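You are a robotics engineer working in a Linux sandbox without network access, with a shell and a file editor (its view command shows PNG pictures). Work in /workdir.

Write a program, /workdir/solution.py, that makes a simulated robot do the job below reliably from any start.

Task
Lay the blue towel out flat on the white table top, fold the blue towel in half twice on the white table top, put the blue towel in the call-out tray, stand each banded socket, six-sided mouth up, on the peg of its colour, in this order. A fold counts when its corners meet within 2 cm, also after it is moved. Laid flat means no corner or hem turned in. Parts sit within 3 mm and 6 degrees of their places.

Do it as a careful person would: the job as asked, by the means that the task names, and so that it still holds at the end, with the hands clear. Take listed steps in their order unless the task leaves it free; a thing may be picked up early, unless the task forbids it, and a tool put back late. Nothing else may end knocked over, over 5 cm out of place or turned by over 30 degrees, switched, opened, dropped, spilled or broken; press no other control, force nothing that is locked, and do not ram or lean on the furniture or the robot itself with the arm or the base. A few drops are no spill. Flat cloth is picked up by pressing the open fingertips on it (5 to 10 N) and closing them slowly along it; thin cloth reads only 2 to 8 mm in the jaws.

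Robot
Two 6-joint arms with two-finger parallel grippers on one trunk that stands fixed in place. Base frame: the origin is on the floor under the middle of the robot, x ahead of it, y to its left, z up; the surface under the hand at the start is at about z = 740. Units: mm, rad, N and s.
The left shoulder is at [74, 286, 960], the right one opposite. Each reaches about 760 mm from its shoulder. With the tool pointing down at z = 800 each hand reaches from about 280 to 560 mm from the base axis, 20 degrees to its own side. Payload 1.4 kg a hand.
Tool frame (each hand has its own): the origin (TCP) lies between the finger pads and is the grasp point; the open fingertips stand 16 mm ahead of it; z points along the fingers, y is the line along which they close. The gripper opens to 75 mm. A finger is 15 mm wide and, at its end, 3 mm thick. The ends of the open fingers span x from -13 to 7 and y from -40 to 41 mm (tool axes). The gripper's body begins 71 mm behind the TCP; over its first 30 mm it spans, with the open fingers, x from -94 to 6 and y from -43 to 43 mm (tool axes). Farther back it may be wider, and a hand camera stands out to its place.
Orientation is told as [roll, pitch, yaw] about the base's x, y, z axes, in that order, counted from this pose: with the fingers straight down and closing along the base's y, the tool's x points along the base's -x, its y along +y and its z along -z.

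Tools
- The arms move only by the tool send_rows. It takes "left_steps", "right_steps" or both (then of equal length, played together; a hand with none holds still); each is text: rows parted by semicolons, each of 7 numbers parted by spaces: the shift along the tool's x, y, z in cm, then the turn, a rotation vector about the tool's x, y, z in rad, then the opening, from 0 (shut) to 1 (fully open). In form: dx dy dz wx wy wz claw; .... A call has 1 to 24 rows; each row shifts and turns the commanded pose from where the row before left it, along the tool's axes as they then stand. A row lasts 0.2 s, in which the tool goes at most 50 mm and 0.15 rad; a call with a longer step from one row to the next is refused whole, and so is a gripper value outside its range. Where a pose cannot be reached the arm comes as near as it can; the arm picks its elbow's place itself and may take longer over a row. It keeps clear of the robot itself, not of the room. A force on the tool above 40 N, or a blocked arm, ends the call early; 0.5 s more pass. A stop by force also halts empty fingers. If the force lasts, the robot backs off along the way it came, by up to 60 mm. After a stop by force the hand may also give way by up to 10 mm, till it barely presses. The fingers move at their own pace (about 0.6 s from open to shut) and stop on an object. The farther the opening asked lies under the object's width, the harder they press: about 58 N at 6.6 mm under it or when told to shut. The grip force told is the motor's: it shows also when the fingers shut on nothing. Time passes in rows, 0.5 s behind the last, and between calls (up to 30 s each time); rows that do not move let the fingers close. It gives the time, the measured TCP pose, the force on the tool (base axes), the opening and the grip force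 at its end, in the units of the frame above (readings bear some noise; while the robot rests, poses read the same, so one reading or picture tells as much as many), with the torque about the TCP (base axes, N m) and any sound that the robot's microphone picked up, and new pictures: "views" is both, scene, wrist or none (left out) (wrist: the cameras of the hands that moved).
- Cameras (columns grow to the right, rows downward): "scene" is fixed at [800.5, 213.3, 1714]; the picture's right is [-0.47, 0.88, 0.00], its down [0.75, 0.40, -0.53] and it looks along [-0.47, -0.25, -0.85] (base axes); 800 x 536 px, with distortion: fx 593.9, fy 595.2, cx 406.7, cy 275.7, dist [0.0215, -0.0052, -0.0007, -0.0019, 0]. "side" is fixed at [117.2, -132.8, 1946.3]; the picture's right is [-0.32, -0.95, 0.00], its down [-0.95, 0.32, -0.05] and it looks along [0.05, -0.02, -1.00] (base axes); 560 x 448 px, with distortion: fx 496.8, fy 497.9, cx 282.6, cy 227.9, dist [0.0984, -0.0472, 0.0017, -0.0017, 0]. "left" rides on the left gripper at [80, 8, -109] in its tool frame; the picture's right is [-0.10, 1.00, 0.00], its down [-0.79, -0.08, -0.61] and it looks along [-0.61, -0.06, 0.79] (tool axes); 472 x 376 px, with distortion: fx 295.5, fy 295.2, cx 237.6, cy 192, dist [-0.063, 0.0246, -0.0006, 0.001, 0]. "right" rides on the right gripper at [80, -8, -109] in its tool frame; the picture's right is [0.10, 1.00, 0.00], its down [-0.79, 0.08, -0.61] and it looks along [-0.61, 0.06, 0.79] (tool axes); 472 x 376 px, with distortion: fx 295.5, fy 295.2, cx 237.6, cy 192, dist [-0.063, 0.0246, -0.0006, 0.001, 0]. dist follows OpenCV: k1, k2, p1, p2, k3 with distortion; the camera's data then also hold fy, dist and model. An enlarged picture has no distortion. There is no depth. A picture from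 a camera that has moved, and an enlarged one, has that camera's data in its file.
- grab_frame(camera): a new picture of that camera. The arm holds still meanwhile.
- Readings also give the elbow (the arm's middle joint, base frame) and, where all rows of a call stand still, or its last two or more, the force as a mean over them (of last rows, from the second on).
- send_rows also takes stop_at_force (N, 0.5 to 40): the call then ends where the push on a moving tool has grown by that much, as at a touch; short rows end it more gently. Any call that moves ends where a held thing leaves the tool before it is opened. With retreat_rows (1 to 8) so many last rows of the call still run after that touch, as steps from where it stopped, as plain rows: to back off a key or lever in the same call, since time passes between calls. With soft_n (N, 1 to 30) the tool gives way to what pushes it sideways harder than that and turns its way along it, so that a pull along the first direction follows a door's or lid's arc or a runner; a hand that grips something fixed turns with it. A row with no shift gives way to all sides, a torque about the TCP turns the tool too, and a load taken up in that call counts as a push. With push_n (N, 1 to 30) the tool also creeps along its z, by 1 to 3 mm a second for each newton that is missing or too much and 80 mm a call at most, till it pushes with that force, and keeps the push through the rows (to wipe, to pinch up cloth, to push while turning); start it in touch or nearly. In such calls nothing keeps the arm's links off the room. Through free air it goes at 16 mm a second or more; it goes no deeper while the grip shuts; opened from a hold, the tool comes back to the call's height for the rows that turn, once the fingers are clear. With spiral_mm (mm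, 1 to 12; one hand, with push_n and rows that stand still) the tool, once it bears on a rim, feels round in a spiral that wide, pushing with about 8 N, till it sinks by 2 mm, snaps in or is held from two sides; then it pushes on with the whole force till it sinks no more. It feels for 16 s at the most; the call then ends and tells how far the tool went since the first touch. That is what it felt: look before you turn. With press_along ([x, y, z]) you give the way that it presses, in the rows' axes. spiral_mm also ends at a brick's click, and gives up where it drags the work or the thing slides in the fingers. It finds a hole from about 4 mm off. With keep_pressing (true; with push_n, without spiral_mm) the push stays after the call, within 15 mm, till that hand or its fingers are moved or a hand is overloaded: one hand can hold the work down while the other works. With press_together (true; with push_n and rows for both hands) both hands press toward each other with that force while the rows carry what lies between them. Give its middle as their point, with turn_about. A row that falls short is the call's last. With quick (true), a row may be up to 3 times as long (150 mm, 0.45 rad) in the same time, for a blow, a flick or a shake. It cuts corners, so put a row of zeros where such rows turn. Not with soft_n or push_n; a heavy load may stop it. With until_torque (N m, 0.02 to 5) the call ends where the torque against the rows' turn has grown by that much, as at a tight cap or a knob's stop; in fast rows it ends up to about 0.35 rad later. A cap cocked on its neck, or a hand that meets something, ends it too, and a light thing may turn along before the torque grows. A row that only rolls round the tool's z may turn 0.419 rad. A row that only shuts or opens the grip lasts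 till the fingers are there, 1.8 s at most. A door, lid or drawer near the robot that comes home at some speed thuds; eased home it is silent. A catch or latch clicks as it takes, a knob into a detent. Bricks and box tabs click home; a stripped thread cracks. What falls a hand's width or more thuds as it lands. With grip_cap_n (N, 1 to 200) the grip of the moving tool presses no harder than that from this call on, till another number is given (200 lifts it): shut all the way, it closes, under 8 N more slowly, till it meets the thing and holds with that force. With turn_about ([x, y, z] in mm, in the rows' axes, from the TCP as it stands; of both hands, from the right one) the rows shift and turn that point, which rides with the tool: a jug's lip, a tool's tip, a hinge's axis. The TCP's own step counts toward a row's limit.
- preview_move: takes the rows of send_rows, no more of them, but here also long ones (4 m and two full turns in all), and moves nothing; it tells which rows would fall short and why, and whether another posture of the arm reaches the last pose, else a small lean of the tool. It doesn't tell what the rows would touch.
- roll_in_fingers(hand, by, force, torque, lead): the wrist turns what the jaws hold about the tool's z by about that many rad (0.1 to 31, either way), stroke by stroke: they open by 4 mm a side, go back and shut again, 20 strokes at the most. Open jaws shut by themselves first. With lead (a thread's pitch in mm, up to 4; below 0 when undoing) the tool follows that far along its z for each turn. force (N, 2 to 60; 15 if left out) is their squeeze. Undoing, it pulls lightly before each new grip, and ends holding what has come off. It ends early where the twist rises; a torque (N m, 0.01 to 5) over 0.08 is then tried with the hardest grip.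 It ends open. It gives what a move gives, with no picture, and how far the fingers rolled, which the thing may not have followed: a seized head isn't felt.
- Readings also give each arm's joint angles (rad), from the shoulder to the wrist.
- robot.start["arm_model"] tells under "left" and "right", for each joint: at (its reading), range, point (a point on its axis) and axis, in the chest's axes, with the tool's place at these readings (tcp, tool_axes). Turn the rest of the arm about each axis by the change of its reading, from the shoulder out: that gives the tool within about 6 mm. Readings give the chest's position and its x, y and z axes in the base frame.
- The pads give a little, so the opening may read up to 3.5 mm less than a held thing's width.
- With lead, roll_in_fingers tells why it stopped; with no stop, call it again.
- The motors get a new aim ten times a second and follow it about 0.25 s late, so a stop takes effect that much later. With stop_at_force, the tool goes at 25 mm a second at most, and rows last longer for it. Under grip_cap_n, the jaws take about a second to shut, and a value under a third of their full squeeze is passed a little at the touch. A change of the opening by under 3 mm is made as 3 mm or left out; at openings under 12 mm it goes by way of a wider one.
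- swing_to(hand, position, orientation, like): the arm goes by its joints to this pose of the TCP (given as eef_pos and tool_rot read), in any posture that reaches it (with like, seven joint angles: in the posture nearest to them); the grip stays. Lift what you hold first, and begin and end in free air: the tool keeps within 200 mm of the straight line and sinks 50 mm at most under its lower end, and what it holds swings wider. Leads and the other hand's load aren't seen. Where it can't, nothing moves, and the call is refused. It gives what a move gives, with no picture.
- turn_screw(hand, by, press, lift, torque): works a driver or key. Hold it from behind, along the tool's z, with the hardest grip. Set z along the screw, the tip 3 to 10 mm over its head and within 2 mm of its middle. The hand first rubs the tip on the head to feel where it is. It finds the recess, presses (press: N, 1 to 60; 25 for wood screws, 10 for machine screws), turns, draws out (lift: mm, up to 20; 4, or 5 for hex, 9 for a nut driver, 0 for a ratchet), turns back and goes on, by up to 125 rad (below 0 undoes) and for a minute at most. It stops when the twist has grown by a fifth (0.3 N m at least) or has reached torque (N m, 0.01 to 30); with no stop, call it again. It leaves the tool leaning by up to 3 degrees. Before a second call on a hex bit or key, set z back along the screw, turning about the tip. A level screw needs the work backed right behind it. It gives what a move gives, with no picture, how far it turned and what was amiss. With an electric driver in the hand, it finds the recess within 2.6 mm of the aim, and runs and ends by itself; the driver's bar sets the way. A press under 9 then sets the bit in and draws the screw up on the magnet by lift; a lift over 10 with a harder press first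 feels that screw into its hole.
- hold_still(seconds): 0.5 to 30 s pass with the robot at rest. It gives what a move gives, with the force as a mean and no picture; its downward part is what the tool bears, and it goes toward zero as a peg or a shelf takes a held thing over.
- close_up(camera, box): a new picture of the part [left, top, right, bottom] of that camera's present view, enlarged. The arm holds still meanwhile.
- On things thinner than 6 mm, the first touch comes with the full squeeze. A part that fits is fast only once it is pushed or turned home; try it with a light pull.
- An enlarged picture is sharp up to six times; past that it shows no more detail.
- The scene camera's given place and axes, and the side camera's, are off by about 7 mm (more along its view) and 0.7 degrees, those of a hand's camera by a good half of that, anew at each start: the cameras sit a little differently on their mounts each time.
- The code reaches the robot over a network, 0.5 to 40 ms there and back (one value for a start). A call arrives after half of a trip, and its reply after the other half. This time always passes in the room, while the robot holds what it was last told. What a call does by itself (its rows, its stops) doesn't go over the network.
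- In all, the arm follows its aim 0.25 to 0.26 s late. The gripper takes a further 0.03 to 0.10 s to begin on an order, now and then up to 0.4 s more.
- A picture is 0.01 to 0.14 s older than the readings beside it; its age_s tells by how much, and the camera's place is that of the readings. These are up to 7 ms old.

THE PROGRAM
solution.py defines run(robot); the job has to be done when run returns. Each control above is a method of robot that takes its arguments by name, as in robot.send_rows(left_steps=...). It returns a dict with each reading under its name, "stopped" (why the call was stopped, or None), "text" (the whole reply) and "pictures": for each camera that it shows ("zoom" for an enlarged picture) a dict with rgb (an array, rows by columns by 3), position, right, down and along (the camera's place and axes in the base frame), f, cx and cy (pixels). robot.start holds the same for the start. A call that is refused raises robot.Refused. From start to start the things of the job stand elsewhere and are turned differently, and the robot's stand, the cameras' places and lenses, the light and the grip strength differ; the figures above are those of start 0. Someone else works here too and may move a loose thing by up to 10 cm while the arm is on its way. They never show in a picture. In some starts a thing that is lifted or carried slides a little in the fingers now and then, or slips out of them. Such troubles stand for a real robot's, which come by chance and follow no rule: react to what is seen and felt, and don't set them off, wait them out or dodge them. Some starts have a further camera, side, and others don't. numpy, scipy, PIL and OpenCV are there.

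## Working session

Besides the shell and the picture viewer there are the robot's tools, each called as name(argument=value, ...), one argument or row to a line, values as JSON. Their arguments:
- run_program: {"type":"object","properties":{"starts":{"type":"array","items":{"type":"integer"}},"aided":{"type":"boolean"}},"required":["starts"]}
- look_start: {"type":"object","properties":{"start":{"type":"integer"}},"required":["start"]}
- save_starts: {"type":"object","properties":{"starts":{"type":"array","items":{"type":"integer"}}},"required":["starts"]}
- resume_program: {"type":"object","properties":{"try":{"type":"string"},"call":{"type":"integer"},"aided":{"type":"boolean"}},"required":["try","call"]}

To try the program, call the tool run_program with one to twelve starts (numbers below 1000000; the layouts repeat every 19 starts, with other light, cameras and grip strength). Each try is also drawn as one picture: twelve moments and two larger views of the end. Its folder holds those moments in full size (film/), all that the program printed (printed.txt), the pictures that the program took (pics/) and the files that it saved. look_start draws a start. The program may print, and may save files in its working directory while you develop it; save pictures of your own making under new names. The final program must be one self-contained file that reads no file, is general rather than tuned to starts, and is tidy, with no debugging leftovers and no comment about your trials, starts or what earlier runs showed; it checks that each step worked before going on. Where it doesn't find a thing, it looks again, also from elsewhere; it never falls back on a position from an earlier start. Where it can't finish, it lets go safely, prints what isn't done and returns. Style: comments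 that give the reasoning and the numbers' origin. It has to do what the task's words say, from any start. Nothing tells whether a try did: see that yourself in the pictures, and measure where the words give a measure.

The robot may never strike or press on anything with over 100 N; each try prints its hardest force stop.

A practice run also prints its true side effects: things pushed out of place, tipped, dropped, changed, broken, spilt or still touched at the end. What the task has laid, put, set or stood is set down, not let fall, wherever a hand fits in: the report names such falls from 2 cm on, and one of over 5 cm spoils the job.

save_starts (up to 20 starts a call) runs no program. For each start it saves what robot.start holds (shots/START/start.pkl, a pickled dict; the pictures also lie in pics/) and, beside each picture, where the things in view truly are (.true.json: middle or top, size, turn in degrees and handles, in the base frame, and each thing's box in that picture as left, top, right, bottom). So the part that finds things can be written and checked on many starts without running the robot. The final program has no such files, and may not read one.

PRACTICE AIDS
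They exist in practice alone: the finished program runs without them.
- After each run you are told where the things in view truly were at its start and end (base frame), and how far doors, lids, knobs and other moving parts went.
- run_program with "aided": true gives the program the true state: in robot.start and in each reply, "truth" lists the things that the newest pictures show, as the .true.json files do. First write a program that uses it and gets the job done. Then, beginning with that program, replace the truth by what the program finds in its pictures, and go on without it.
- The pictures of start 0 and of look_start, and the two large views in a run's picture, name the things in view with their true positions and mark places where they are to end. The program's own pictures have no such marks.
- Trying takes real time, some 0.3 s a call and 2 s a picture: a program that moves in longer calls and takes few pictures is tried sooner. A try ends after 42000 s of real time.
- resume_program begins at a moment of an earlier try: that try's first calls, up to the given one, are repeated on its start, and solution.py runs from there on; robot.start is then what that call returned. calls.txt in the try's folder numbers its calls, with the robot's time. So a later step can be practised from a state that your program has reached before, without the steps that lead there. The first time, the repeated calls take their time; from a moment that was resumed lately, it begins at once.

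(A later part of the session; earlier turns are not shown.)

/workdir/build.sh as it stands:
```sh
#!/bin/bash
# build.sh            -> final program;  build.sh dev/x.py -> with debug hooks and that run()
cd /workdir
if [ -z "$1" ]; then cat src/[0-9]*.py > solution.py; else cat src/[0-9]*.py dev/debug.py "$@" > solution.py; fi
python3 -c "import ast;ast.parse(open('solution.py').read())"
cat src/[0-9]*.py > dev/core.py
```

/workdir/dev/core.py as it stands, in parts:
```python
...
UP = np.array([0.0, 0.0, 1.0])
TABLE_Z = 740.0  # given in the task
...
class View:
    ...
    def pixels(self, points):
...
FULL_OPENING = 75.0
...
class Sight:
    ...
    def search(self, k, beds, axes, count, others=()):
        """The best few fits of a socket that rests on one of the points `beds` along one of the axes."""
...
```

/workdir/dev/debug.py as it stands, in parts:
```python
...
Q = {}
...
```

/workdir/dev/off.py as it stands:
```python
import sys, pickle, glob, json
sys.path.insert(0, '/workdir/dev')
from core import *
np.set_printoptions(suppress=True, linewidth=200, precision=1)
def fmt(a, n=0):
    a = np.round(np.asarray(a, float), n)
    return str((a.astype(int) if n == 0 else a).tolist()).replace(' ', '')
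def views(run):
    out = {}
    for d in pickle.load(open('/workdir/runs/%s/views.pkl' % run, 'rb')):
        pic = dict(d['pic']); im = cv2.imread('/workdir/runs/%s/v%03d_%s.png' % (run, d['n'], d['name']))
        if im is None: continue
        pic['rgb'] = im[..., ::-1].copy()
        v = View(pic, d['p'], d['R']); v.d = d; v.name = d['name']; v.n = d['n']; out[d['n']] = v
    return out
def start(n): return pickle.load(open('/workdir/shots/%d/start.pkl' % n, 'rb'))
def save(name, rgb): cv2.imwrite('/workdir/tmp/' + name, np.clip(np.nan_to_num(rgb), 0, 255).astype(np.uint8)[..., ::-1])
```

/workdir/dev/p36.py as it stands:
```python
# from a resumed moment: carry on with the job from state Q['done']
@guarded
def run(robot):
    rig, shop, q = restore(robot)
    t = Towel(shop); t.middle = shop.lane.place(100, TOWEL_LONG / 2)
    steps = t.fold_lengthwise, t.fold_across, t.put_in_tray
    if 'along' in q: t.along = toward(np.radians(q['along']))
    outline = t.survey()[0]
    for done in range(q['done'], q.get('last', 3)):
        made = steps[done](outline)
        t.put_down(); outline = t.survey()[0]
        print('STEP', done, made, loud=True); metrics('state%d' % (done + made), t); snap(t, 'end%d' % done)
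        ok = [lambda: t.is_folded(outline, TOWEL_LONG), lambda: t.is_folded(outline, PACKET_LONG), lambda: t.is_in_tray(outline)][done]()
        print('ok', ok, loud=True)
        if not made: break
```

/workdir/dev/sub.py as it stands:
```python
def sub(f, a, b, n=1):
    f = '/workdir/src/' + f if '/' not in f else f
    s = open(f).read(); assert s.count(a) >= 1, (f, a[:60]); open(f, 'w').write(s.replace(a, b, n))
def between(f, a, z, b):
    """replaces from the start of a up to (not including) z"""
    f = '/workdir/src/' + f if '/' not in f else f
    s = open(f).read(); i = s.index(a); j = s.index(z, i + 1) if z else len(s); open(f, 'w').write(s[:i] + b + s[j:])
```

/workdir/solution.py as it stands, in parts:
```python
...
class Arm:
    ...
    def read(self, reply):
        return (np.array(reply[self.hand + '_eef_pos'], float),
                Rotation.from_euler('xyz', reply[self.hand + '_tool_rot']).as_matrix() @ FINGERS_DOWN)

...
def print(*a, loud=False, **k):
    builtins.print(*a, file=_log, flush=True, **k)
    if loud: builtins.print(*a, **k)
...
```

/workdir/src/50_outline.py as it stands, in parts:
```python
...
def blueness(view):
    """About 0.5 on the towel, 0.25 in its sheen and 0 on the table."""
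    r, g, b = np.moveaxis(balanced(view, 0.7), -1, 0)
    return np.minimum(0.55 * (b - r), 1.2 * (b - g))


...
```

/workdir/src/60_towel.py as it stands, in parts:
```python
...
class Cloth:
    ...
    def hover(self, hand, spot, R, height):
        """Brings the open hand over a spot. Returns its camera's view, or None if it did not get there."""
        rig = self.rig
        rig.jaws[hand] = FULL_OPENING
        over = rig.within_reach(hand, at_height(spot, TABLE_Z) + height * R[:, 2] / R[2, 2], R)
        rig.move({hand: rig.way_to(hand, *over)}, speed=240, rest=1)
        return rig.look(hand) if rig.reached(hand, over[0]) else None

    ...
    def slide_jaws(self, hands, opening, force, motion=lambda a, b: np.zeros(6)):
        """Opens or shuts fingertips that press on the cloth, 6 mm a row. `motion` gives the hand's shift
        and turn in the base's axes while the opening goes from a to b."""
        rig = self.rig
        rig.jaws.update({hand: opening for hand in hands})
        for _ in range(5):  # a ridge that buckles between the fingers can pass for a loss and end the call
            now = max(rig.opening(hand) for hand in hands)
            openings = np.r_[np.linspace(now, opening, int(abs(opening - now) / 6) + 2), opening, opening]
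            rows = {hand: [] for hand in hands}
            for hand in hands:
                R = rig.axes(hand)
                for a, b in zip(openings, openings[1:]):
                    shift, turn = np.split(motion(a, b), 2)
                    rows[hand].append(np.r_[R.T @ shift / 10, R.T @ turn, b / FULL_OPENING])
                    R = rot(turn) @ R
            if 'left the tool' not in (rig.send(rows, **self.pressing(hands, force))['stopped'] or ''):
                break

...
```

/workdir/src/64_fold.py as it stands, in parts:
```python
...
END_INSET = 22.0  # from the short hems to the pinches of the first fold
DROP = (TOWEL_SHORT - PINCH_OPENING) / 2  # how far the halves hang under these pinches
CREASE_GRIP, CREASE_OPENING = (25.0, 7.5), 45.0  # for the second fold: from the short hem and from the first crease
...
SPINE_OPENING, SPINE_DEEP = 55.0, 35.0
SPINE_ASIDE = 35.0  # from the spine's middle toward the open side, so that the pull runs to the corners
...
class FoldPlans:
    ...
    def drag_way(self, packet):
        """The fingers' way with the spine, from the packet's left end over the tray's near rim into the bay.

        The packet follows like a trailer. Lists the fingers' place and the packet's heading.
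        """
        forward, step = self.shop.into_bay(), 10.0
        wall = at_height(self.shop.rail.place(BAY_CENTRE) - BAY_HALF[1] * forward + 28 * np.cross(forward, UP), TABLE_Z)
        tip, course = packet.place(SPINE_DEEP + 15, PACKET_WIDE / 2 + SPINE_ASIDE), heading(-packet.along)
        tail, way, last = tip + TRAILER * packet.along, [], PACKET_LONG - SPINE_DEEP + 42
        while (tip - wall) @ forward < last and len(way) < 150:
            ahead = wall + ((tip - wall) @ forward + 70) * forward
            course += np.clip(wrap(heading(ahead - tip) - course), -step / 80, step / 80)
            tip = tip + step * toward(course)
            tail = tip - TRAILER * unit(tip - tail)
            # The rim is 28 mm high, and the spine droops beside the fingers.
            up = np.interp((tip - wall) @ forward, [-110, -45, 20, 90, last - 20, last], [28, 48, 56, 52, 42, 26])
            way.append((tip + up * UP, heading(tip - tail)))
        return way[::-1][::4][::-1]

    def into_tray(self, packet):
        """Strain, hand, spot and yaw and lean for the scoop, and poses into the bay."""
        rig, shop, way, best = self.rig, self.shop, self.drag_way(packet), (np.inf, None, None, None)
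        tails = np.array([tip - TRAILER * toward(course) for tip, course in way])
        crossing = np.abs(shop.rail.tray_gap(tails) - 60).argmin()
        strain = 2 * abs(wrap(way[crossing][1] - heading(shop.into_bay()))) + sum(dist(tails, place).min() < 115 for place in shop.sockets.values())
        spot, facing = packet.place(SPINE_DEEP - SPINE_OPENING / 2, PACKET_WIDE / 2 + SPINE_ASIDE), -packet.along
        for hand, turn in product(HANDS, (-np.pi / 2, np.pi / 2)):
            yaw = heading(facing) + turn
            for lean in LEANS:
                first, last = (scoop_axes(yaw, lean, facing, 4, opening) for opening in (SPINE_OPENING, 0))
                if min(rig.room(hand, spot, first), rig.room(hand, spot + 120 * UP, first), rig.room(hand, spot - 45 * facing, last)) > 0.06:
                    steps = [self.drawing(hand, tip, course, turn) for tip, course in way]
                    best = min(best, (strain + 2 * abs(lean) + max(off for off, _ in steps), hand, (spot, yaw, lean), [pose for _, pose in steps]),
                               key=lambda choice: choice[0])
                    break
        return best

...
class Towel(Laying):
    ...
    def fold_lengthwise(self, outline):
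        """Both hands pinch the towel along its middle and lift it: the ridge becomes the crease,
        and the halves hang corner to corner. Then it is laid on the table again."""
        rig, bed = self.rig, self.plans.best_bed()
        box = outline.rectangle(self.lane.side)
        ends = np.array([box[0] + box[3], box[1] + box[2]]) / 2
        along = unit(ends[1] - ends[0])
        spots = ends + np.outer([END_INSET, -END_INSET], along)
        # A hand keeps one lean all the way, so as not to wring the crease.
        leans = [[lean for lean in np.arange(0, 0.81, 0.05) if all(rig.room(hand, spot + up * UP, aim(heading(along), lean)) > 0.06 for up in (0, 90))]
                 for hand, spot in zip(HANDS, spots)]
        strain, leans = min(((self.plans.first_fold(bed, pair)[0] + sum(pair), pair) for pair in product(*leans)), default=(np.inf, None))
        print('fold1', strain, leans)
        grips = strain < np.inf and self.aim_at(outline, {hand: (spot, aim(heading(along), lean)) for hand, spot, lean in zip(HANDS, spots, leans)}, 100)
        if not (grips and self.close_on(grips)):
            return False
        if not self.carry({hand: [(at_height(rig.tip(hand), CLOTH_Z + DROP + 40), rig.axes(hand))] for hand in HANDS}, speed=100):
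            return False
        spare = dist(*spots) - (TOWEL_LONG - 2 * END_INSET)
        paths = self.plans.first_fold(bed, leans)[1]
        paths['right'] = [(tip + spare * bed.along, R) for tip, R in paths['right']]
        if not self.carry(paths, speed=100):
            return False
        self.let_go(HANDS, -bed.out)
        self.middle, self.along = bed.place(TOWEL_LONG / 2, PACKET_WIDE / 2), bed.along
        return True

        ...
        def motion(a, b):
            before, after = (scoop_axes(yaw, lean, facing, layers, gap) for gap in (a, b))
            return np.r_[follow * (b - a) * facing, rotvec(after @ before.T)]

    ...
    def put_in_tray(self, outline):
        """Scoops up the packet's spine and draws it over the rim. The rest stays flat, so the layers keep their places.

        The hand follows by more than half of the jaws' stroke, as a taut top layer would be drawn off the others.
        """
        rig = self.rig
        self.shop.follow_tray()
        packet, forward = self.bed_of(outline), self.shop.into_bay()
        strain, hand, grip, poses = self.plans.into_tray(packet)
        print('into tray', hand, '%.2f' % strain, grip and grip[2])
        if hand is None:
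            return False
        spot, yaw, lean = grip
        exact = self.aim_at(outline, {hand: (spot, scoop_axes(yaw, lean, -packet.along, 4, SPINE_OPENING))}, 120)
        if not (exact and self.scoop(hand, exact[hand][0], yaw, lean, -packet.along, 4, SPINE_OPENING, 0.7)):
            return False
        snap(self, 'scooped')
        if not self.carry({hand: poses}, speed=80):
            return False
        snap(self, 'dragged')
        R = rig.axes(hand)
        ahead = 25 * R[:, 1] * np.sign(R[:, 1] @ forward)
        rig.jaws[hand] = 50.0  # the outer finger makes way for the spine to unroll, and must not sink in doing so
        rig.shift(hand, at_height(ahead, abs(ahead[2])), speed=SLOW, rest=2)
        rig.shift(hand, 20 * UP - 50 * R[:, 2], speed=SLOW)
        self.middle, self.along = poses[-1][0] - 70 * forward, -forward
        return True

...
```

```bash
cd /workdir/dev && python3 - <<'EOF'
from sub import *
F, T = '64_fold.py', '60_towel.py'
sub(F, "        spots = ends + np.outer([END_INSET, -END_INSET], along)\n", "        spots = ends + np.outer([END_INSET, -END_INSET], along) + np.outer(CREASE_SKEW, np.cross(UP, along))\n")
sub(F, "DROP = (TOWEL", """# Bent round the second crease, the inner layer comes 6 mm ahead of the outer one and swings 10 mm aside.
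# The first crease is set askew to make up for that: these are its ends' offsets from the towel's middle.
CREASE_SKEW = (-5.0, 2.0)
DROP = (TOWEL""")
sub(F, "PACKET_WIDE / 2 + SPINE_ASIDE), heading", "PACKET_WIDE / 2 + Q.get('aside', 0)), heading")
sub(F, "PACKET_WIDE / 2 + SPINE_ASIDE), -packet", "PACKET_WIDE / 2 + Q.get('aside', 0)), -packet")
sub(F, " + 28 * np.cross(forward, UP), TABLE_Z)", ", TABLE_Z)")
sub(F, "4, SPINE_OPENING, 0.7)", "4, SPINE_OPENING, Q.get('follow', 0.55))")
sub(T, """                for a, b in zip(openings, openings[1:]):
                    shift, turn = np.split(motion(a, b), 2)
                    rows[hand].append(np.r_[R.T @ shift / 10, R.T @ turn, b / FULL_OPENING])
""", """                for a, b in zip(openings, openings[1:]):
                    shift, turn = np.split(motion(a, b), 2)
                    rows[hand].append(np.r_[R.T @ shift / 10, R.T @ turn, a / FULL_OPENING])  # the arm lags the jaws by a row
""")
sub(T, "+ 2), opening, opening]", "+ 2), [opening] * 3]")
EOF
cd .. && ./build.sh dev/p36.py && cd dev && python3 q.py 065_start11 202 "loud=True,done=0" && python3 q.py 065_start16 157 "loud=True,done=0"; cat ../src/62_lay.py
```

```text
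# ----------------------------------------------------------------------------------------------
# Laying the towel out flat
# ----------------------------------------------------------------------------------------------

BITE = 18.0      # how far over its tip a hanging corner is taken
TIP_Z = 1030.0   # just over the shoulders, where level fingers reach freely
HANG_Z = 1500.0  # from here the longest hang ends at TIP_Z
GRIP_INSET = 19.0  # from a side hem to the middle of the pinch
LONGEST_HEM_SPAN = TOWEL_LONG - 2 * 14  # hands that stand farther apart hold a diagonal
DROP = TOWEL_SHORT - HELD  # how far the towel hangs under a pinched long hem


class Laying(Cloth):
    """Hangs the towel from a long hem and draws it onto the table, till it lies flat.

    What hung lowest comes to lie cleanly. So the towel is first drawn outward, which leaves
    clean corners on the near side, and then by those toward the robot.
    """

    def __init__(self, shop):
        super().__init__(shop)
        self.known_corner = None
        self.random = np.random.default_rng(0)  # varies the choice of corner, so that a failure is not repeated

    def lay_out(self, anew):
        """Returns the flat towel's outline. With `anew`, it is not left as it lies even if that is flat."""
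        lane, tries, last = self.lane, 0, None
        while not self.shop.out_of_time():
            outlines = self.survey()
            outline = outlines[0]
            near_good, far_good = self.good_hems(outline)
            if near_good and far_good and not anew:
                return outline
            anew = False
            ends = [outline.extreme(-lane.out + way * lane.side) for way in (-1, 1)]
            if last == 'inward' and far_good and outline.area > 0.86 * TOWEL_AREA:
                self.smooth_near_hem(outline, ends)
                last = 'wiped'
                continue
            open_enough = outline.area > 0.55 * TOWEL_AREA and dist(*ends) > 0.72 * TOWEL_LONG
            grips = [self.plan_pinch(outline, hand, end, heading(ends[1] - ends[0])) for hand, end in zip(HANDS, ends)] \
                if open_enough and tries < 3 else [None]
            if all(grips):
                corners = self.likely_corners(outlines)
                sharp = all(any(dist(c.point, end) < 12 and c.trust > 0.2 for c in corners) for end in ends)
                print('near hem', fmt(ends), '%.0f' % dist(*ends), last, sharp)
                span = self.pinch_corners({hand: (end, *grip[1:]) for hand, end, grip in zip(HANDS, ends, grips)}) \
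                    and self.hang(DROP + 70, taut=abs(dist(*ends) - TOWEL_LONG) < 8)
                whole_hem = span and abs(span + 2 * GRIP_INSET - TOWEL_LONG) < 25
                tries += 0.5 if whole_hem else 1
                last = 'inward' if whole_hem and (last == 'outward' or last == 'wiped' and sharp and far_good) else 'outward'
            else:
                tries, last = 0, 'outward'
                span = self.take_any_corner(outlines) and self.take_lowest_corner() and self.take_long_hem()
            print('LAY', last, span)
            if not (span and (self.lay_inward(span) if last == 'inward' else self.lay_outward(span))):
                last = None
                self.put_down()
        raise GiveUp('the towel would not lie flat')

    def good_hems(self, outline):
        """Whether the near part and the far hem lie flat. A hem turned in makes a side short,
        a corner turned in leaves it blunt."""
        box = outline.rectangle(self.lane.side)
        short_by = np.array([TOWEL_LONG, TOWEL_SHORT] * 2) - dist(box, np.roll(box, -1, 0))
        blunt = dist(box[:, None], outline.rim).min(1)
        print('flat? short by %s area %.3f blunt %s' % (fmt(short_by), outline.area / TOWEL_AREA, fmt(blunt)))
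        return (outline.area > 0.975 * TOWEL_AREA and np.abs(short_by).max() < 9 and blunt[:2].max() < 8,
                abs(short_by[2]) < 11 and blunt[2:].max() < 8)

    def smooth_near_hem(self, outline, ends):
        """Wipes out what the pinches have left of their ridges. Near the chest, the fingers tilt to stay clear of it."""
        rig, lane, poses = self.rig, self.lane, {}
        room = np.clip(min(self.shop.edge.depth(ends).min() - 10, ((ends - lane.origin) @ lane.out).min() + 12), 0, 35)
        for hand, end in zip(HANDS, ends):
            spot = outline.pinch_spot(end, aim(heading(lane.side)), 0, INSET, self.shop.free_for_fingers)
            if spot is None:
                return
            axes = [trailing(aim(heading(lane.side), lean), lane.out, tilt) for lean in np.arange(0, 0.85, 0.1) for tilt in (0, 0.2, 0.4, 0.6)]
            R = next((R for R in axes if all(rig.room(hand, spot - step * lane.out, R) > 0.06 for step in (0, room))), None)
            poses[hand] = None if R is None else self.aim_at_corner(hand, end, spot, R, 0, INSET - 2)
            if poses[hand] is None:
                return
        if self.touch_down(poses, 0.0, WIPE_FORCE):
            self.wipe([(room / 8, 2.5, 0)] * 8)

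    def likely_corners(self, outlines):
        """The first outline's corners. One that lies on the table is in the same place in all views."""
        corners = outlines[0].corners()
        for other in outlines[1:]:
            seconds = other.corners()
            for corner in corners:
                same = [c.trust for c in seconds if dist(c.point, corner.point) < 12]
                corner.trust = (corner.trust + max(same, default=0.0)) / 2
        return corners

    def take_any_corner(self, outlines):
        """The right hand pinches what looks most like a corner; the nearer it is, the longer the towel hangs.

        What it cannot reach, the left hand takes, so as to put it down in the lane.
        """
        outline, corners = outlines[0], self.likely_corners(outlines)
        for hand in ('right', 'left'):
            choices = []
            for corner in corners:
                grip = self.plan_pinch(outline, hand, corner.point, heading(corner.point - outline.middle) + np.pi / 2)
                if grip:
                    known = self.known_corner is not None and dist(corner.point, self.known_corner) < 45
                    worth = corner.trust + known + dist(corner.point, outline.middle) / 300 - grip[0] / 200 + self.random.uniform(0, 0.2)
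                    choices.append((worth, corner.point, *grip[1:]))
            if choices:
                self.known_corner = None
                return self.pinch_corners({hand: max(choices, key=lambda choice: choice[0])[1:]}) and hand == 'right'
        return False

    def hanging_place(self):
        """A spot over the lane that is far enough from both shoulders for level fingers."""
        spots = np.array([self.lane.place(out, side) for out in range(100, 300, 20) for side in range(0, 400, 20)])
        cost = (np.abs(dist(spots, SHOULDER['left']) - 590) + 2 * np.maximum(320 - dist(spots, SHOULDER['right']), 0)
                + 2 * np.maximum(dist(spots, SHOULDER['right']) - 400, 0) + np.maximum(150 - self.shop.gap(spots), 0))
        return spots[cost.argmin()]

    def take_lowest_corner(self):
        """Wherever the towel hangs from, its lowest point is a corner. The left hand takes that in the air."""
        rig, place = self.rig, self.hanging_place()
        yaw = heading(place - SHOULDER['right'])
        clear = 200 if self.lane.gap(rig.tip('right')) < 30 else LONGEST_HANG
        if not self.carry({'right': [rig.within_reach('right', at_height(rig.tip('right'), TABLE_Z + clear), rig.axes('right')),
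                                     (at_height(place, max(1200, TABLE_Z + clear)), aim(yaw, 1.1)), (at_height(place, HANG_Z), aim(yaw, 1.95))]}, speed=200):
            return False
        yaw = heading(place - SHOULDER['left'])
        lowest = at_height(place, TIP_Z)
        for _ in range(4):
            rig.jaws['left'] = FULL_OPENING
            held, views = rig.tip('right'), []
            for turn, back in ((0, 220), (-0.6, 190), (0.5, 190), (0, 90)):
                lean = 1.5 if back > 100 else 1.6 + max(lowest[2] - 1020, 0) / 550
                R = aim(yaw + (-0.1 if turn > 0 else turn), lean)  # facing it from the right, the wrist would meet the post
                rig.move({'left': rig.way_to('left', lowest - back * aim(yaw + turn, lean)[:, 2], R)}, speed=240, rest=1)
                views.append(rig.look('left'))
                if turn >= 0:
                    lowest = lowest_point(views, held, lambda view, points: rig.clear_of_fingers('left', view, points))
                if lowest is None or not self.holds('right'):
                    return False
                if lowest[2] > TIP_Z + 90 and held[2] > HANG_Z - 30:  # a short hang is lowered to the left hand
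                    self.carry({'right': [(held - min(lowest[2] - TIP_Z, 200) * UP, rig.axes('right'))]}, speed=150)
                    lowest = at_height(place, TIP_Z)
                    break
            else:
                print('lowest', fmt(lowest)); true_corners()
                rig.go('left', lowest + BITE * UP + 26 * R[:, 2], R, speed=100, rest=1)
                rig.set_jaws('left', [50, 25, 0, 0, 0])
                if self.holds('left'):
                    return True
                rig.jaws['left'] = FULL_OPENING
                rig.shift('left', -130 * R[:, 2])
        return False

    def take_long_hem(self):
        """The left hand keeps its corner while the right one moves to the other end of its long hem.

        Held by a diagonal, the towel lies down as two triangles. The long hem must be the upper
        one's, since what lies on a hem stays draped over it when it is lifted; laying the towel
        outward instead puts the other triangle on top. Returns the hands' span.
        """
        rig, lane = self.rig, self.lane
        span = self.hang(DROP + 100)
        for _ in range(3):
            # Under a diagonal the side corners hang 170 to 250 mm deep.
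            if not (span and self.carry(self.hem_poses(span, [(lane.depth, 290), (lane.depth, 255), (lane.depth - 150, 170), (60, 30), (40, 20)]), speed=130)):
                return None
            self.middle = lane.place(TOWEL_SHORT / 2, span / 2)
            outline, corner = self.free_hem_end(rig.tip('right'), 0.8)
            if corner is None and span > LONGEST_HEM_SPAN:
                if not (self.carry(self.hem_poses(span, [(60, 200), (15, 290)]), speed=170)
                        and self.carry(self.hem_poses(span, [(15, 255), (170, 165), (300, 30), (320, 20)],
                                                      [(15, 255), (110, 190), (150, 110), (150, 100)]), speed=130)):
                    return None
                released = rig.tip('right')
                self.let_go(['right'])
                rig.park(['right'])
                outline, corner = self.free_hem_end(released, 0.5)
            else:
                self.let_go(['right'])
            grip = corner is not None and self.plan_pinch(outline, 'right', corner, heading(corner - rig.tip('left')))
            if not (grip and self.pinch_corners({'right': (corner, *grip[1:])})):
                break
            span = self.hang(DROP + 130)
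            if not span or span < LONGEST_HEM_SPAN:
                return span
        else:
            return None
        # The kept corner is a true one. Hung from that next time, the towel comes down by a diagonal.
        if self.carry({'left': rig.carry_poses('left', [lane.place(70, 0, 2 * SET_DOWN)], heading(lane.side))}, speed=100):
            self.known_corner = rig.tip('left')
            self.let_go(['left'])
        return None

    def free_hem_end(self, other, evidence):
        """An outline and a corner in it, away from the `other` one, from which a long hem runs uncovered to the left hand."""
        held = self.rig.tip('left')
        outlines = self.survey(park=False)
        choices = [(outline.hem_evidence(corner.point, held), corner.trust, outline, corner.point)
                   for outline in outlines for corner in outline.corners()
                   if 0.75 < np.linalg.norm(corner.point - held) / TOWEL_LONG < 1.03 and dist(corner.point, other) > 150]
        print('hem ends', ' '.join('%s %.2f %.2f' % (fmt(c[3]), c[0], c[1]) for c in choices))
        choices = [choice for choice in choices if choice[0] > evidence]
        return max(choices, key=lambda choice: choice[0] + choice[1] / 2)[2:] if choices else (None, None)

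    def hang(self, up, taut=False):
        """Lifts the towel between the hands and pulls it taut. Returns their span, or None if it slipped."""
        rig = self.rig
        span = np.linalg.norm(rig.tip('right') - rig.tip('left')) - (0 if taut else 10)
        ends = self.hem_poses(span, [(150, up)])
        rise = max(TABLE_Z + 190 - min(rig.tip(hand)[2] for hand in HANDS), 0)
        if not self.carry({hand: [rig.within_reach(hand, rig.tip(hand) + rise * UP, rig.axes(hand))] + ends[hand] for hand in HANDS}, speed=170):
            return None
        if not all(rig.reached(hand, ends[hand][0][0]) for hand in HANDS) and not self.carry(ends):
            return None
        span = span if taut else self.stretch()
        print('span', span); rig.look('scene'); true_corners()
        return span

    def stretch(self):
        """The right hand creeps away till the cloth is taut. The push is told beyond the joints'
        friction, which would set off a stop by force at once."""
        rig, span = self.rig, 0.0
        while all(map(self.holds, HANDS)):
            line = rig.tip('right') - rig.tip('left')
            if np.linalg.norm(line) < span + 12 or np.linalg.norm(line) > TOWEL_DIAGONAL:
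                return np.linalg.norm(line) - 12  # this much the pull has stretched it
            span = np.linalg.norm(line)
            rig.set_jaws('right', [0] * 12, push_n=4.0, press_along=(rig.axes('right').T @ unit(line)).tolist())
        return None

    def lay_outward(self, span):
        """The lower hem meets the table on a gentle slope, which turns it backward wherever it hangs
        between 170 and 260 mm deep. How the held hem lands does not matter."""
        last = min(self.lane.depth - 40, 290)
        if not self.carry(self.hem_poses(span, [(10, 310), (10, 265), (145, 170), (last, 75), (last - 70, 20)]), speed=130):
            return False
        self.let_go(HANDS)
        self.middle = self.lane.place(TOWEL_SHORT / 2, span / 2)
        return True

    def lay_inward(self, span):
        """Draws the towel toward the robot. The hem hangs over the pinch's ridge like a flap; sinking
        a little backward at the end turns it forward, under the leading fingertips."""
        first = self.lane.depth
        last = max(first - 290, 90)  # the near hem ends 90 mm nearer than this
        touch = first - last - 190  # the rest of the way lays the hanging length down
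        way = [(first, DROP + 40), (first, DROP + 18), (first - touch, DROP - 30), (last + 40, 62), (last, 50)]
        if not self.carry(self.hem_poses(span, way), speed=130):
            return False
        down = self.hem_poses(span, [(last + 15, SET_DOWN)])
        for hand, [(tip, R)] in down.items():  # level jaws keep the gripper's body off the chest
            lean = self.rig.least_lean(hand, [tip, tip - 60 * self.lane.out], yaw_of(R))
            down[hand] = [(tip, R if lean is None else aim(yaw_of(R), lean))]
        if not self.carry(down, speed=SLOW):
            return False
        # The fingertips press on the cloth and open, the trailing ones at rest; then they wipe the ridge flat.
        opening = PINCH_OPENING + 8
        self.rig.set_jaws(HANDS, [0] * 8, **self.pressing(HANDS, WIPE_FORCE + 0.5))
        self.wipe([(opening / 16, 0, opening * k / 8) for k in range(1, 9)] + [(5, 1.5, opening)] * 8)
        self.middle = self.lane.place(TOWEL_SHORT / 2, span / 2)
        return True
```

resume_program(
  try="065_start16",
  call=157,
  aided=true,
)

```text
start 16: the program ran to its end; ended at 433 s after 72 calls; force stops 0; side effects: none; picture: runs/107_start16/film.png
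truly, at the start (base frame, mm): blue towel middle [371.0, -236.0, 763.0], its own corners [[439.0, -109.0, 742.0], [396.0, -199.0, 741.0], [322.0, -364.0, 741.0], [271.0, -204.0, 741.0]], 21% lying open; white table top top [500.0, -470.0, 740.0], turned 90.0 degrees; call-out tray top [479.0, 80.0, 744.0], turned -90.0 degrees; red banded socket middle [372.0, -124.0, 755.0], turned 99.0 degrees; blue banded socket middle [275.0, -54.0, 755.0], turned 153.0 degrees; green banded socket middle [198.0, 134.0, 755.0], turned -51.0 degrees; yellow banded socket middle [234.0, 84.0, 755.0], turned 157.0 degrees; purple banded socket middle [194.0, 37.0, 755.0], turned -97.0 degrees; orange banded socket middle [192.0, 187.0, 755.0], turned -102.0 degrees; white banded socket middle [213.0, -64.0, 755.0], turned 73.0 degrees; black banded socket middle [197.0, 243.0, 755.0], turned -12.0 degrees; pink banded socket middle [276.0, 186.0, 755.0], turned -179.0 degrees; call-out tray middle [445.0, 80.0, 754.0], turned -90.0 degrees
truly, at the end (base frame, mm): blue towel middle [495.0, 67.0, 748.0], its own corners [[572.0, -39.0, 750.0], [576.0, -17.0, 751.0], [571.0, -32.0, 745.0], [571.0, -23.0, 746.0]], 27% lying open; white table top top [500.0, -470.0, 740.0], turned 90.0 degrees; call-out tray top [479.0, 80.0, 744.0], turned -90.0 degrees; red banded socket middle [272.0, -5.0, 755.0], turned 123.0 degrees; blue banded socket middle [275.0, -54.0, 755.0], turned 153.0 degrees; green banded socket middle [198.0, 134.0, 755.0], turned -51.0 degrees; yellow banded socket middle [234.0, 84.0, 755.0], turned 157.0 degrees; purple banded socket middle [194.0, 37.0, 755.0], turned -97.0 degrees; orange banded socket middle [192.0, 187.0, 755.0], turned -102.0 degrees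; white banded socket middle [213.0, -64.0, 755.0], turned 73.0 degrees; black banded socket middle [197.0, 243.0, 755.0], turned -12.0 degrees; pink banded socket middle [276.0, 186.0, 755.0], turned -179.0 degrees; spring retainer middle [225.0, 627.0, 744.0], turned -90.0 degrees; rocker arm middle [254.0, 555.0, 745.0], turned -90.0 degrees; cover nut middle [290.0, 638.0, 745.0], turned -90.0 degrees; guide plate middle [276.0, 425.0, 748.0], turned -90.0 degrees
EXP {'run': '065_start16', 'call': 157, 'loud': True, 'done': 0}
STEP 0 True
RES state1 t361 #181 open 0.5 d01 4 d23 11 d03 430 d12 437 d02 441 d13 426
ok True
SNAP scooped 196 [[1,152,2],[6,151,1],[434,142,1],[422,144,1]] r[32,28,27] o2.1 gap 466
SNAP turned 200 [[444,141,4],[430,148,7],[436,138,1],[427,142,2]] r[417,8,17] o2.1 gap 637
STEP 1 True
RES state2 t398 #205 open 0.26 d01 16 d23 10 d03 17 d12 13 d02 8 d13 9
SNAP end1 206 [[444,142,4],[430,149,7],[436,139,1],[427,142,2]]  gap 640
ok True
SNAP scooped 218 [[457,133,4],[444,139,7],[449,131,1],[440,133,2]] r[272,63,26] o10.5 gap 624
SNAP dragged 221 [[-108,247,9],[-130,251,11],[-115,245,5],[-123,245,6]] r[-295,154,23] o10.5 gap 332
STEP 2 True
RES state3 t432 #226 open 0.27 d01 22 d23 9 d03 17 d12 17 d02 9 d13 9
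SNAP end2 227 [[-108,246,10],[-130,251,11],[-115,245,5],[-124,245,6]]  gap 640
ok True
```

resume_program(
  try="065_start11",
  call=202,
  aided=true,
)

```text
start 11: the program ran to its end; ended at 564 s after 73 calls; force stops 0; side effects: none; picture: runs/108_start11/film.png
truly, at the start (base frame, mm): blue towel middle [380.0, 81.0, 762.0], its own corners [[442.0, 212.0, 750.0], [391.0, 98.0, 741.0], [326.0, -54.0, 742.0], [319.0, 144.0, 741.0]], 26% lying open; white table top top [500.0, -170.0, 740.0], turned 90.0 degrees; call-out tray top [479.0, 380.0, 744.0], turned -90.0 degrees; red banded socket middle [186.0, 226.0, 755.0], turned 98.0 degrees; blue banded socket middle [188.0, 301.0, 755.0], turned -37.0 degrees; green banded socket middle [267.0, 415.0, 755.0], turned -116.0 degrees; yellow banded socket middle [253.0, 507.0, 755.0], turned -16.0 degrees; purple banded socket middle [233.0, 207.0, 755.0], turned -58.0 degrees; orange banded socket middle [184.0, 567.0, 755.0], turned -99.0 degrees; white banded socket middle [208.0, 497.0, 755.0], turned -42.0 degrees; black banded socket middle [271.0, 333.0, 755.0], turned -57.0 degrees; pink banded socket middle [261.0, 458.0, 755.0], turned -102.0 degrees; call-out tray middle [445.0, 380.0, 754.0], turned -90.0 degrees
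truly, at the end (base frame, mm): blue towel middle [480.0, 374.0, 751.0], its own corners [[542.0, 265.0, 749.0], [559.0, 279.0, 748.0], [555.0, 278.0, 746.0], [551.0, 289.0, 745.0]], 26% lying open; white table top top [500.0, -170.0, 740.0], turned 90.0 degrees; call-out tray top [479.0, 380.0, 744.0], turned -90.0 degrees; red banded socket middle [186.0, 226.0, 755.0], turned 98.0 degrees; blue banded socket middle [188.0, 301.0, 755.0], turned -37.0 degrees; green banded socket middle [267.0, 415.0, 755.0], turned -116.0 degrees; yellow banded socket middle [253.0, 507.0, 755.0], turned -16.0 degrees; purple banded socket middle [233.0, 207.0, 755.0], turned -58.0 degrees; orange banded socket middle [184.0, 567.0, 755.0], turned -99.0 degrees; white banded socket middle [208.0, 497.0, 755.0], turned -42.0 degrees; black banded socket middle [271.0, 333.0, 755.0], turned -57.0 degrees; pink banded socket middle [261.0, 458.0, 755.0], turned -102.0 degrees; guide plate middle [276.0, 725.0, 748.0], turned -90.0 degrees; folded orange t-shirt middle [371.0, -739.0, 769.0], turned -89.0 degrees; folded orange t-shirt middle [388.0, -734.0, 749.0], turned -91.0 degrees; call-out tray middle [445.0, 380.0, 754.0], turned -90.0 degrees
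EXP {'run': '065_start11', 'call': 202, 'loud': True, 'done': 0}
STEP 0 True
RES state1 t480 #226 open 0.53 d01 60 d23 15 d03 437 d12 435 d02 452 d13 421
ok True
SNAP scooped 241 [[-12,101,1],[1,134,1],[431,146,2],[416,142,1]] r[25,35,24] o4.2 gap 196
SNAP turned 245 [[461,99,1],[429,143,4],[433,144,2],[417,139,1]] r[420,19,16] o3.7 gap 578
STEP 1 True
RES state2 t522 #250 open 0.27 d01 37 d23 17 d03 44 d12 4 d02 34 d13 13
SNAP end1 251 [[455,118,1],[429,144,4],[433,144,2],[417,139,1]]  gap 640
ok False
SNAP scooped 263 [[458,125,1],[441,144,4],[445,144,2],[430,139,1]] l[276,84,26] o3.5 gap 264
SNAP dragged 267 [[-106,333,9],[-117,352,8],[-117,348,6],[-128,346,5]] l[-301,302,30] o3.3 gap 628
STEP 2 True
RES state3 t563 #272 open 0.26 d01 22 d23 12 d03 26 d12 5 d02 19 d13 13
SNAP end2 273 [[-106,333,9],[-117,352,8],[-117,348,6],[-128,346,5]]  gap 640
ok True
```

```bash
cd /workdir && grep -n "^DROP\|^HALF_DROP" runs/078_start2/solution.py runs/065_start7/solution.py solution.py; python3 - <<'EOF'
import ast, collections
t = ast.parse(open('/workdir/solution.py').read()); c = collections.Counter()
for n in t.body:
    if isinstance(n, ast.Assign):
        for x in ast.walk(n.targets[0]):
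            if isinstance(x, ast.Name): c[x.id] += 1
    elif isinstance(n, (ast.FunctionDef, ast.ClassDef)): c[n.name] += 1
print([k for k, v in c.items() if v > 1])
EOF
for r in 105_start16 107_start16 106_start11 108_start11; do echo $r; sed -n '/^fold1/,/^survey/p' runs/$r/log.txt | grep -v "r24 l .* o7\|F.*o75" | cut -c1-125 | sed -n '1,3p;6,12p'; done
```

```text
runs/078_start2/solution.py:1253:DROP = TOWEL_SHORT - HELD  # how far the towel hangs under a pinched long hem
runs/065_start7/solution.py:1229:DROP = TOWEL_SHORT - HELD  # how far the towel hangs under a pinched long hem
solution.py:1259:DROP = TOWEL_SHORT - HELD  # how far the towel hangs under a pinched long hem
solution.py:1527:DROP = (TOWEL_SHORT - PINCH_OPENING) / 2  # how far the halves hang under these pinches
['Rig', 'Calibration', 'Cloth', 'DROP', 'LEANS', 'run']
105_start16
fold1 0.7666666666666666 (np.float64(0.35000000000000003), np.float64(0.0))
  #161 t322 r6 l [379,-109,854] F[-2,3,0] o74.7 g0 
as_seen [-3.6,-2.074,0.008,-0.004] 114 1.00
  #168 t330 r3 l [377,-152,754] F[0,0,1] o47.7 g0 | r [374,-549,754] F[-2,2,1] o48.0 g0 
  #169 t330 r1 l [377,-152,747] F[0,0,1] o47.7 g0 | r [375,-548,746] F[-4,4,2] o48.0 g0 
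  #170 t332 r8 l [377,-152,742] F[-4,5,8] o47.7 g0 
  #171 t334 r8 r [376,-548,741] F[-2,1,9] o48.0 g0 
  #172 t348 r11 l [378,-157,742] F[-2,4,10] o2.4 g52 | r [376,-545,741] F[-3,1,10] o2.4 g52 
  #173 t348 r2 l [377,-153,758] F[-2,5,0] o2.4 g53 | r [377,-547,760] F[4,-4,-2] o2.4 g52 
  #174 t351 r8 l [378,-152,905] F[-6,8,-2] o2.4 g52 | r [376,-545,905] F[0,1,-1] o2.4 g52 
107_start16
fold1 0.7666666666666666 (np.float64(0.35000000000000003), np.float64(0.0))
  #161 t322 r6 l [375,-109,855] F[1,-1,2] o74.7 g0 
as_seen [-3.543,-1.935,0.01,-0.004] 114 1.00
  #168 t329 r3 l [371,-152,754] F[-4,4,1] o47.7 g0 | r [377,-548,755] F[2,-1,1] o48.0 g0 
  #169 t330 r1 l [372,-151,748] F[0,-1,1] o47.7 g0 | r [377,-547,746] F[4,-4,-3] o48.0 g0 
  #170 t332 r8 l [371,-151,743] F[2,-2,10] o47.7 g1 
  #171 t334 r8 r [378,-548,741] F[-2,2,10] o48.0 g0 
  #172 t344 r12 l [375,-156,742] F[-3,4,10] o2.4 g52 | r [376,-546,741] F[-3,0,10] o3.0 g9 
  #173 t345 r2 l [372,-152,758] F[4,-5,-1] o2.4 g52 | r [378,-547,761] F[4,-3,-2] o2.7 g10 
  #174 t347 r8 l [373,-152,905] F[-5,7,-2] o2.4 g52 | r [378,-545,904] F[-2,0,-2] o2.7 g9 
106_start11
fold1 0.0 (np.float64(0.0), np.float64(0.0))
as_seen [5.761,-3.441,0.002,0.008] 104 0.99
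as_seen [-9.148,-2.253,0.014,-0.018] 69 0.99
  #214 t453 r1 l [371,4,746] F[1,0,1] o48.0 g0 | r [374,-384,747] F[-1,1,1] o48.0 g0 
  #215 t455 r8 l [370,4,744] F[0,0,10] o48.0 g0 
  #216 t458 r8 r [375,-383,736] F[-2,0,8] o48.0 g0 
  #217 t462 r11 l [370,6,744] F[-2,1,10] o2.2 g54 | r [374,-381,736] F[-3,0,10] o2.2 g54 
  #218 t462 r2 l [370,5,760] F[3,-5,-3] o2.2 g54 | r [374,-382,762] F[1,-1,-2] o2.2 g54 
  #219 t464 r8 l [371,6,904] F[-2,2,-2] o2.2 g54 | r [374,-382,905] F[-1,0,-3] o2.2 g54 
  #220 t470 r23 l [294,137,751] F[2,0,0] o2.2 g54 | r [293,-252,749] F[2,1,0] o2.2 g54 
108_start11
fold1 0.0 (np.float64(0.0), np.float64(0.0))
as_seen [5.603,-3.614,0.001,0.007] 104 0.99
as_seen [-9.294,-2.31,0.014,-0.017] 71 0.99
  #214 t454 r1 l [366,3,748] F[2,-3,0] o48.0 g0 | r [376,-383,747] F[-4,1,1] o48.0 g0 
  #215 t456 r8 l [366,4,744] F[1,-2,10] o48.0 g0 
  #216 t459 r8 r [376,-383,736] F[-3,1,10] o48.0 g0 
  #217 t462 r12 l [367,5,744] F[-2,1,10] o2.0 g54 | r [375,-381,736] F[-2,0,12] o2.2 g54 
  #218 t463 r2 l [366,4,760] F[5,-6,-2] o2.0 g54 | r [375,-382,762] F[0,-1,-2] o2.2 g55 
  #219 t465 r8 l [367,5,905] F[-1,1,-2] o2.0 g54 | r [376,-381,904] F[0,0,-2] o2.2 g54 
  #220 t470 r22 l [255,78,752] F[1,0,3] o2.0 g54 | r [312,-304,750] F[3,0,-2] o2.2 g54 
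```

```bash
cd /workdir/dev && python3 - <<'EOF'
from sub import *
F = '64_fold.py'
sub(F, " + np.outer(CREASE_SKEW, np.cross(UP, along))", "")
between(F, "# Bent round the second crease", "DROP = (TOWEL", "")
s = open('/workdir/src/' + F).read().replace('DROP', 'HALF_DROP').replace('LEANS', 'SCOOP_LEANS'); open('/workdir/src/' + F, 'w').write(s)
EOF
cat ../build.sh; cat >> ../build.sh <<'EOF'
python3 - <<'PY'
import ast, collections, glob
t = ast.parse(''.join(open(f).read() for f in sorted(glob.glob('/workdir/src/[0-9]*.py')))); c = collections.Counter()
for n in t.body:
    if isinstance(n, ast.Assign): c.update(x.id for x in ast.walk(n.targets[0]) if isinstance(x, ast.Name))
    elif isinstance(n, (ast.FunctionDef, ast.ClassDef)): c[n.name] += 1
if max(c.values()) > 1: print('DUPLICATE NAMES', [k for k, v in c.items() if v > 1])
PY
EOF
python3 - <<'EOF'
import re, glob, numpy as np
for f in sorted(glob.glob('/workdir/runs/0[67][58]_start*/log.txt')):
    o = []
    for l in open(f):
        m = re.search(r'towel (\[\[.*\]\]) ([\d.]+)', l)
        if m and float(m.group(2)) >= 0.99:
            c = np.array(eval(m.group(1)), float); D = np.linalg.norm(c[:, None] - c, axis=-1)
            if c[:, 2].max() < 747: o.append('%.0f(%.0f,%.0f)' % (D[0, 2] - D[1, 3], (D[0, 1] + D[2, 3]) / 2, (D[0, 3] + D[1, 2]) / 2))
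    print(f.split('/')[-2], ' '.join(o[:8]))
EOF
```

```text
#!/bin/bash
# build.sh            -> final program;  build.sh dev/x.py -> with debug hooks and that run()
cd /workdir
if [ -z "$1" ]; then cat src/[0-9]*.py > solution.py; else cat src/[0-9]*.py dev/debug.py "$@" > solution.py; fi
python3 -c "import ast;ast.parse(open('solution.py').read())"
cat src/[0-9]*.py > dev/core.py
065_start0 10(296,431)
065_start1 10(293,430)
065_start10 9(295,429)
065_start11 
065_start12 1(294,430)
065_start16 11(294,433)
065_start17 
065_start2 
065_start3 
065_start4 
065_start5 7(293,429)
065_start7 6(295,434)
068_start7 
075_start7 
078_start0 
078_start1 8(295,432)
078_start10 -3(291,429)
078_start11 
078_start12 
078_start16 
078_start17 28(287,425)
078_start2 -2(293,431)
078_start3 
078_start4 
078_start5 
078_start7 5(295,434)
```

```bash
cd /workdir/dev && ls ../runs/107_start16/v2*.png | xargs -n1 basename | tr '\n' ' '; cat > c2.py <<'EOF'
"""c2.py cols size half RUN:n ... : crops round the towel"""
from off import *
cols, size, half = map(int, sys.argv[1:4]); out = []; cache = {}
for a in sys.argv[4:]:
    run, n = a.split(':'); V = cache.setdefault(run, None) or views(run); cache[run] = V; v = V[int(n)]
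    b = blueness(v) > 0.2; lab, k = ndimage.label(b); c = v.d['corners']
    u = v.pixels(c.mean(0)) if c is not None else v.size / 2
    sizes = np.bincount(lab.ravel()); cand = [j for j in range(1, k + 1) if sizes[j] > 1500]
    j = min(cand, key=lambda j: np.abs(np.argwhere(lab == j)[:, ::-1] - u).sum(1).min()); P = np.argwhere(lab == j)[:, ::-1]
    m = (P.min(0) + P.max(0)) / 2; h = np.ptp(P, axis=0).max() / 2 * half / 100; s = size / 2 / h
    im = cv2.warpAffine(v.rgb, np.array([[s, 0, size / 2 - s * m[0]], [0, s, size * .4 - s * m[1]]]), (size, int(size * .8)), flags=cv2.INTER_CUBIC)
    cv2.putText(im, a, (5, 15), 0, .5, (255, 255, 0), 1); out.append(im)
while len(out) % cols: out.append(out[0] * 0)
save('a.png', np.vstack([np.hstack(out[k:k + cols]) for k in range(0, len(out), cols)]))
EOF
python3 c2.py 3 500 125 107_start16:206 107_start16:211 107_start16:218 107_start16:221 107_start16:227 102_start7:211
```

```text
v200_scene.png v204_scene.png v205_side.png v206_scene.png v207_scene.png v208_side.png v211_right.png v218_scene.png v221_scene.png v225_scene.png v226_side.png v227_scene.png v228_scene.png v229_side.png 
```

View /workdir/tmp/a.png

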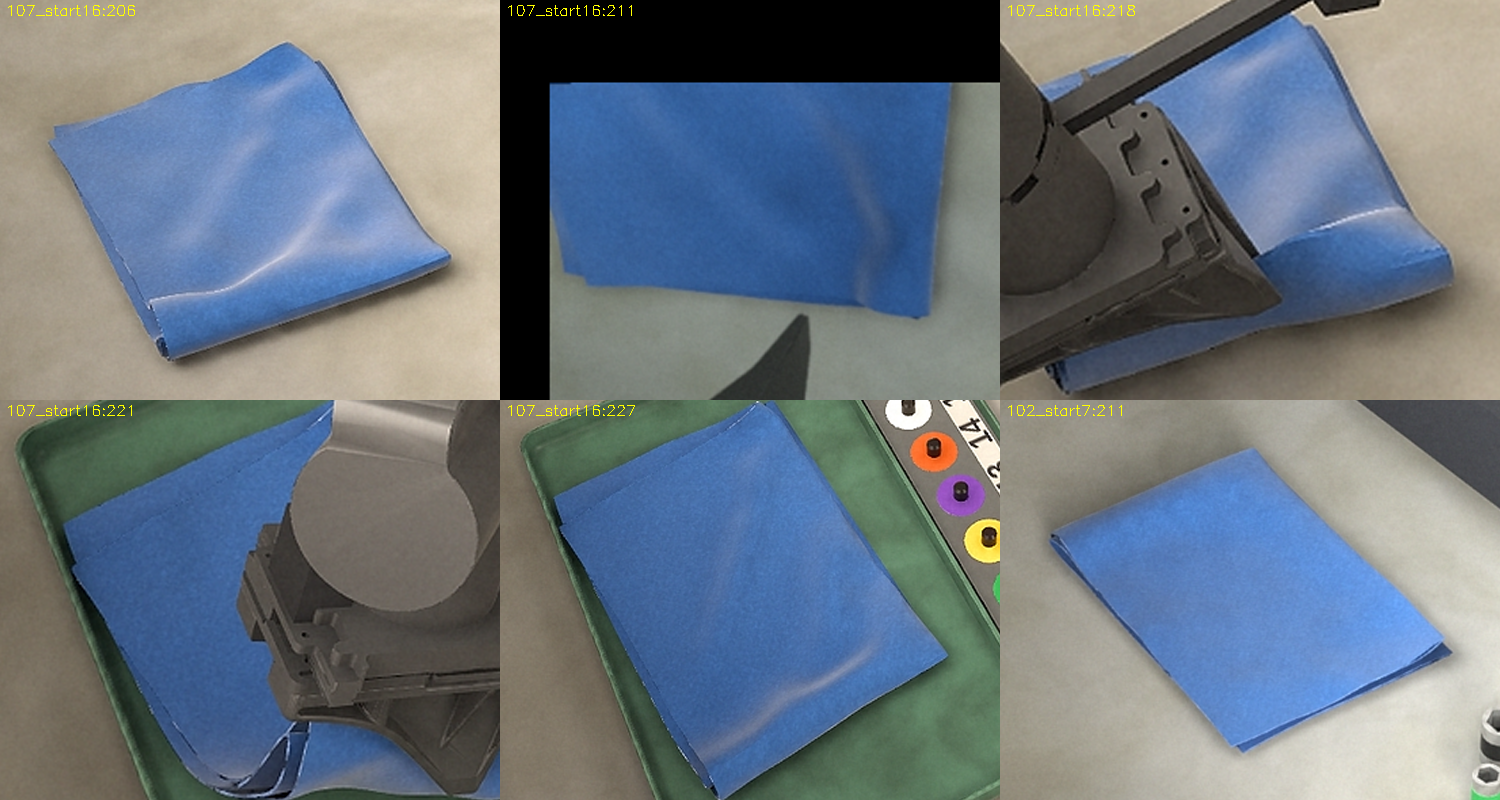

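```bash
cd /workdir/dev && python3 c2.py 3 450 125 106_start11:251 106_start11:263 106_start11:272 101_start7:209 104_start7:193 108_start11:251
```

```text
(no output)
```

View /workdir/tmp/a.png

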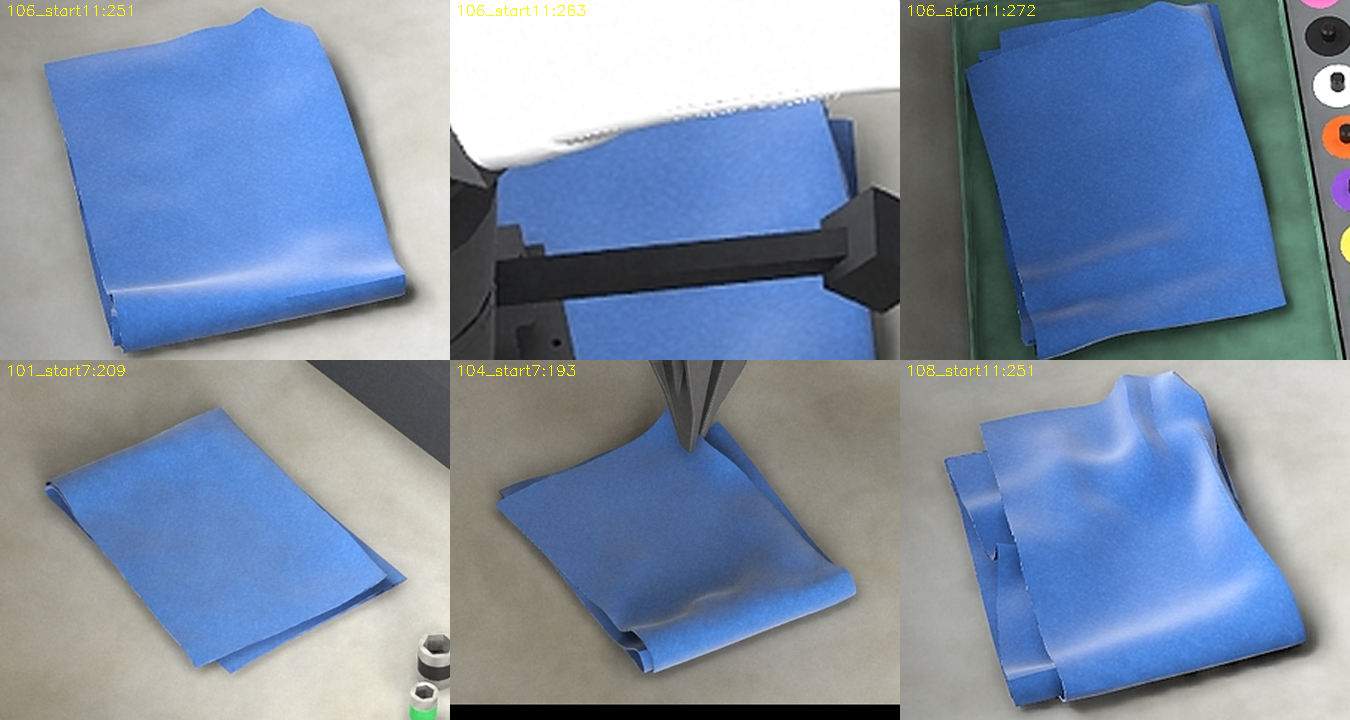

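```bash
cd /workdir
cd dev; cat lay2.py | head -40; python3 lay2.py ../runs/078_start{0,3,4,12}/log.txt 2>&1 | cut -c1-200 | head -90
```

```text
"""which true corners the hands hold at each span"""
import sys, glob, re, numpy as np
for d in sorted(glob.glob('/workdir/runs/%s_start*' % sys.argv[1]), key=lambda d: int(d.split('start')[1])):
    L = open(d + '/log.txt').read().split('\n'); tip = {}; out = []; n = 0
    for i, l in enumerate(L):
        m = re.match(r'  #(\d+) ', l)
        if m:
            n = m.group(1)
            for h, p in re.findall(r'([lr]) (\[[-\d,]+\]) F', l): tip[h] = np.array(eval(p))
        if l.startswith('span') and 'towel' in L[i + 1]:
            c = np.array(eval(L[i + 1].split()[1])); s = ''
            for h in 'lr':
                D = np.linalg.norm(c - tip[h], axis=1); s += '%s%d:%.0f ' % (h, D.argmin(), D.min())
            out.append('#%s %s%s' % (n, s, l.split()[1][:3]))
        if l.startswith('LAY'): out.append('|' if l.split()[2] not in ('None', 'False') else 'X|')
    print(d.split('start')[1] + ':', ' '.join(out))
```

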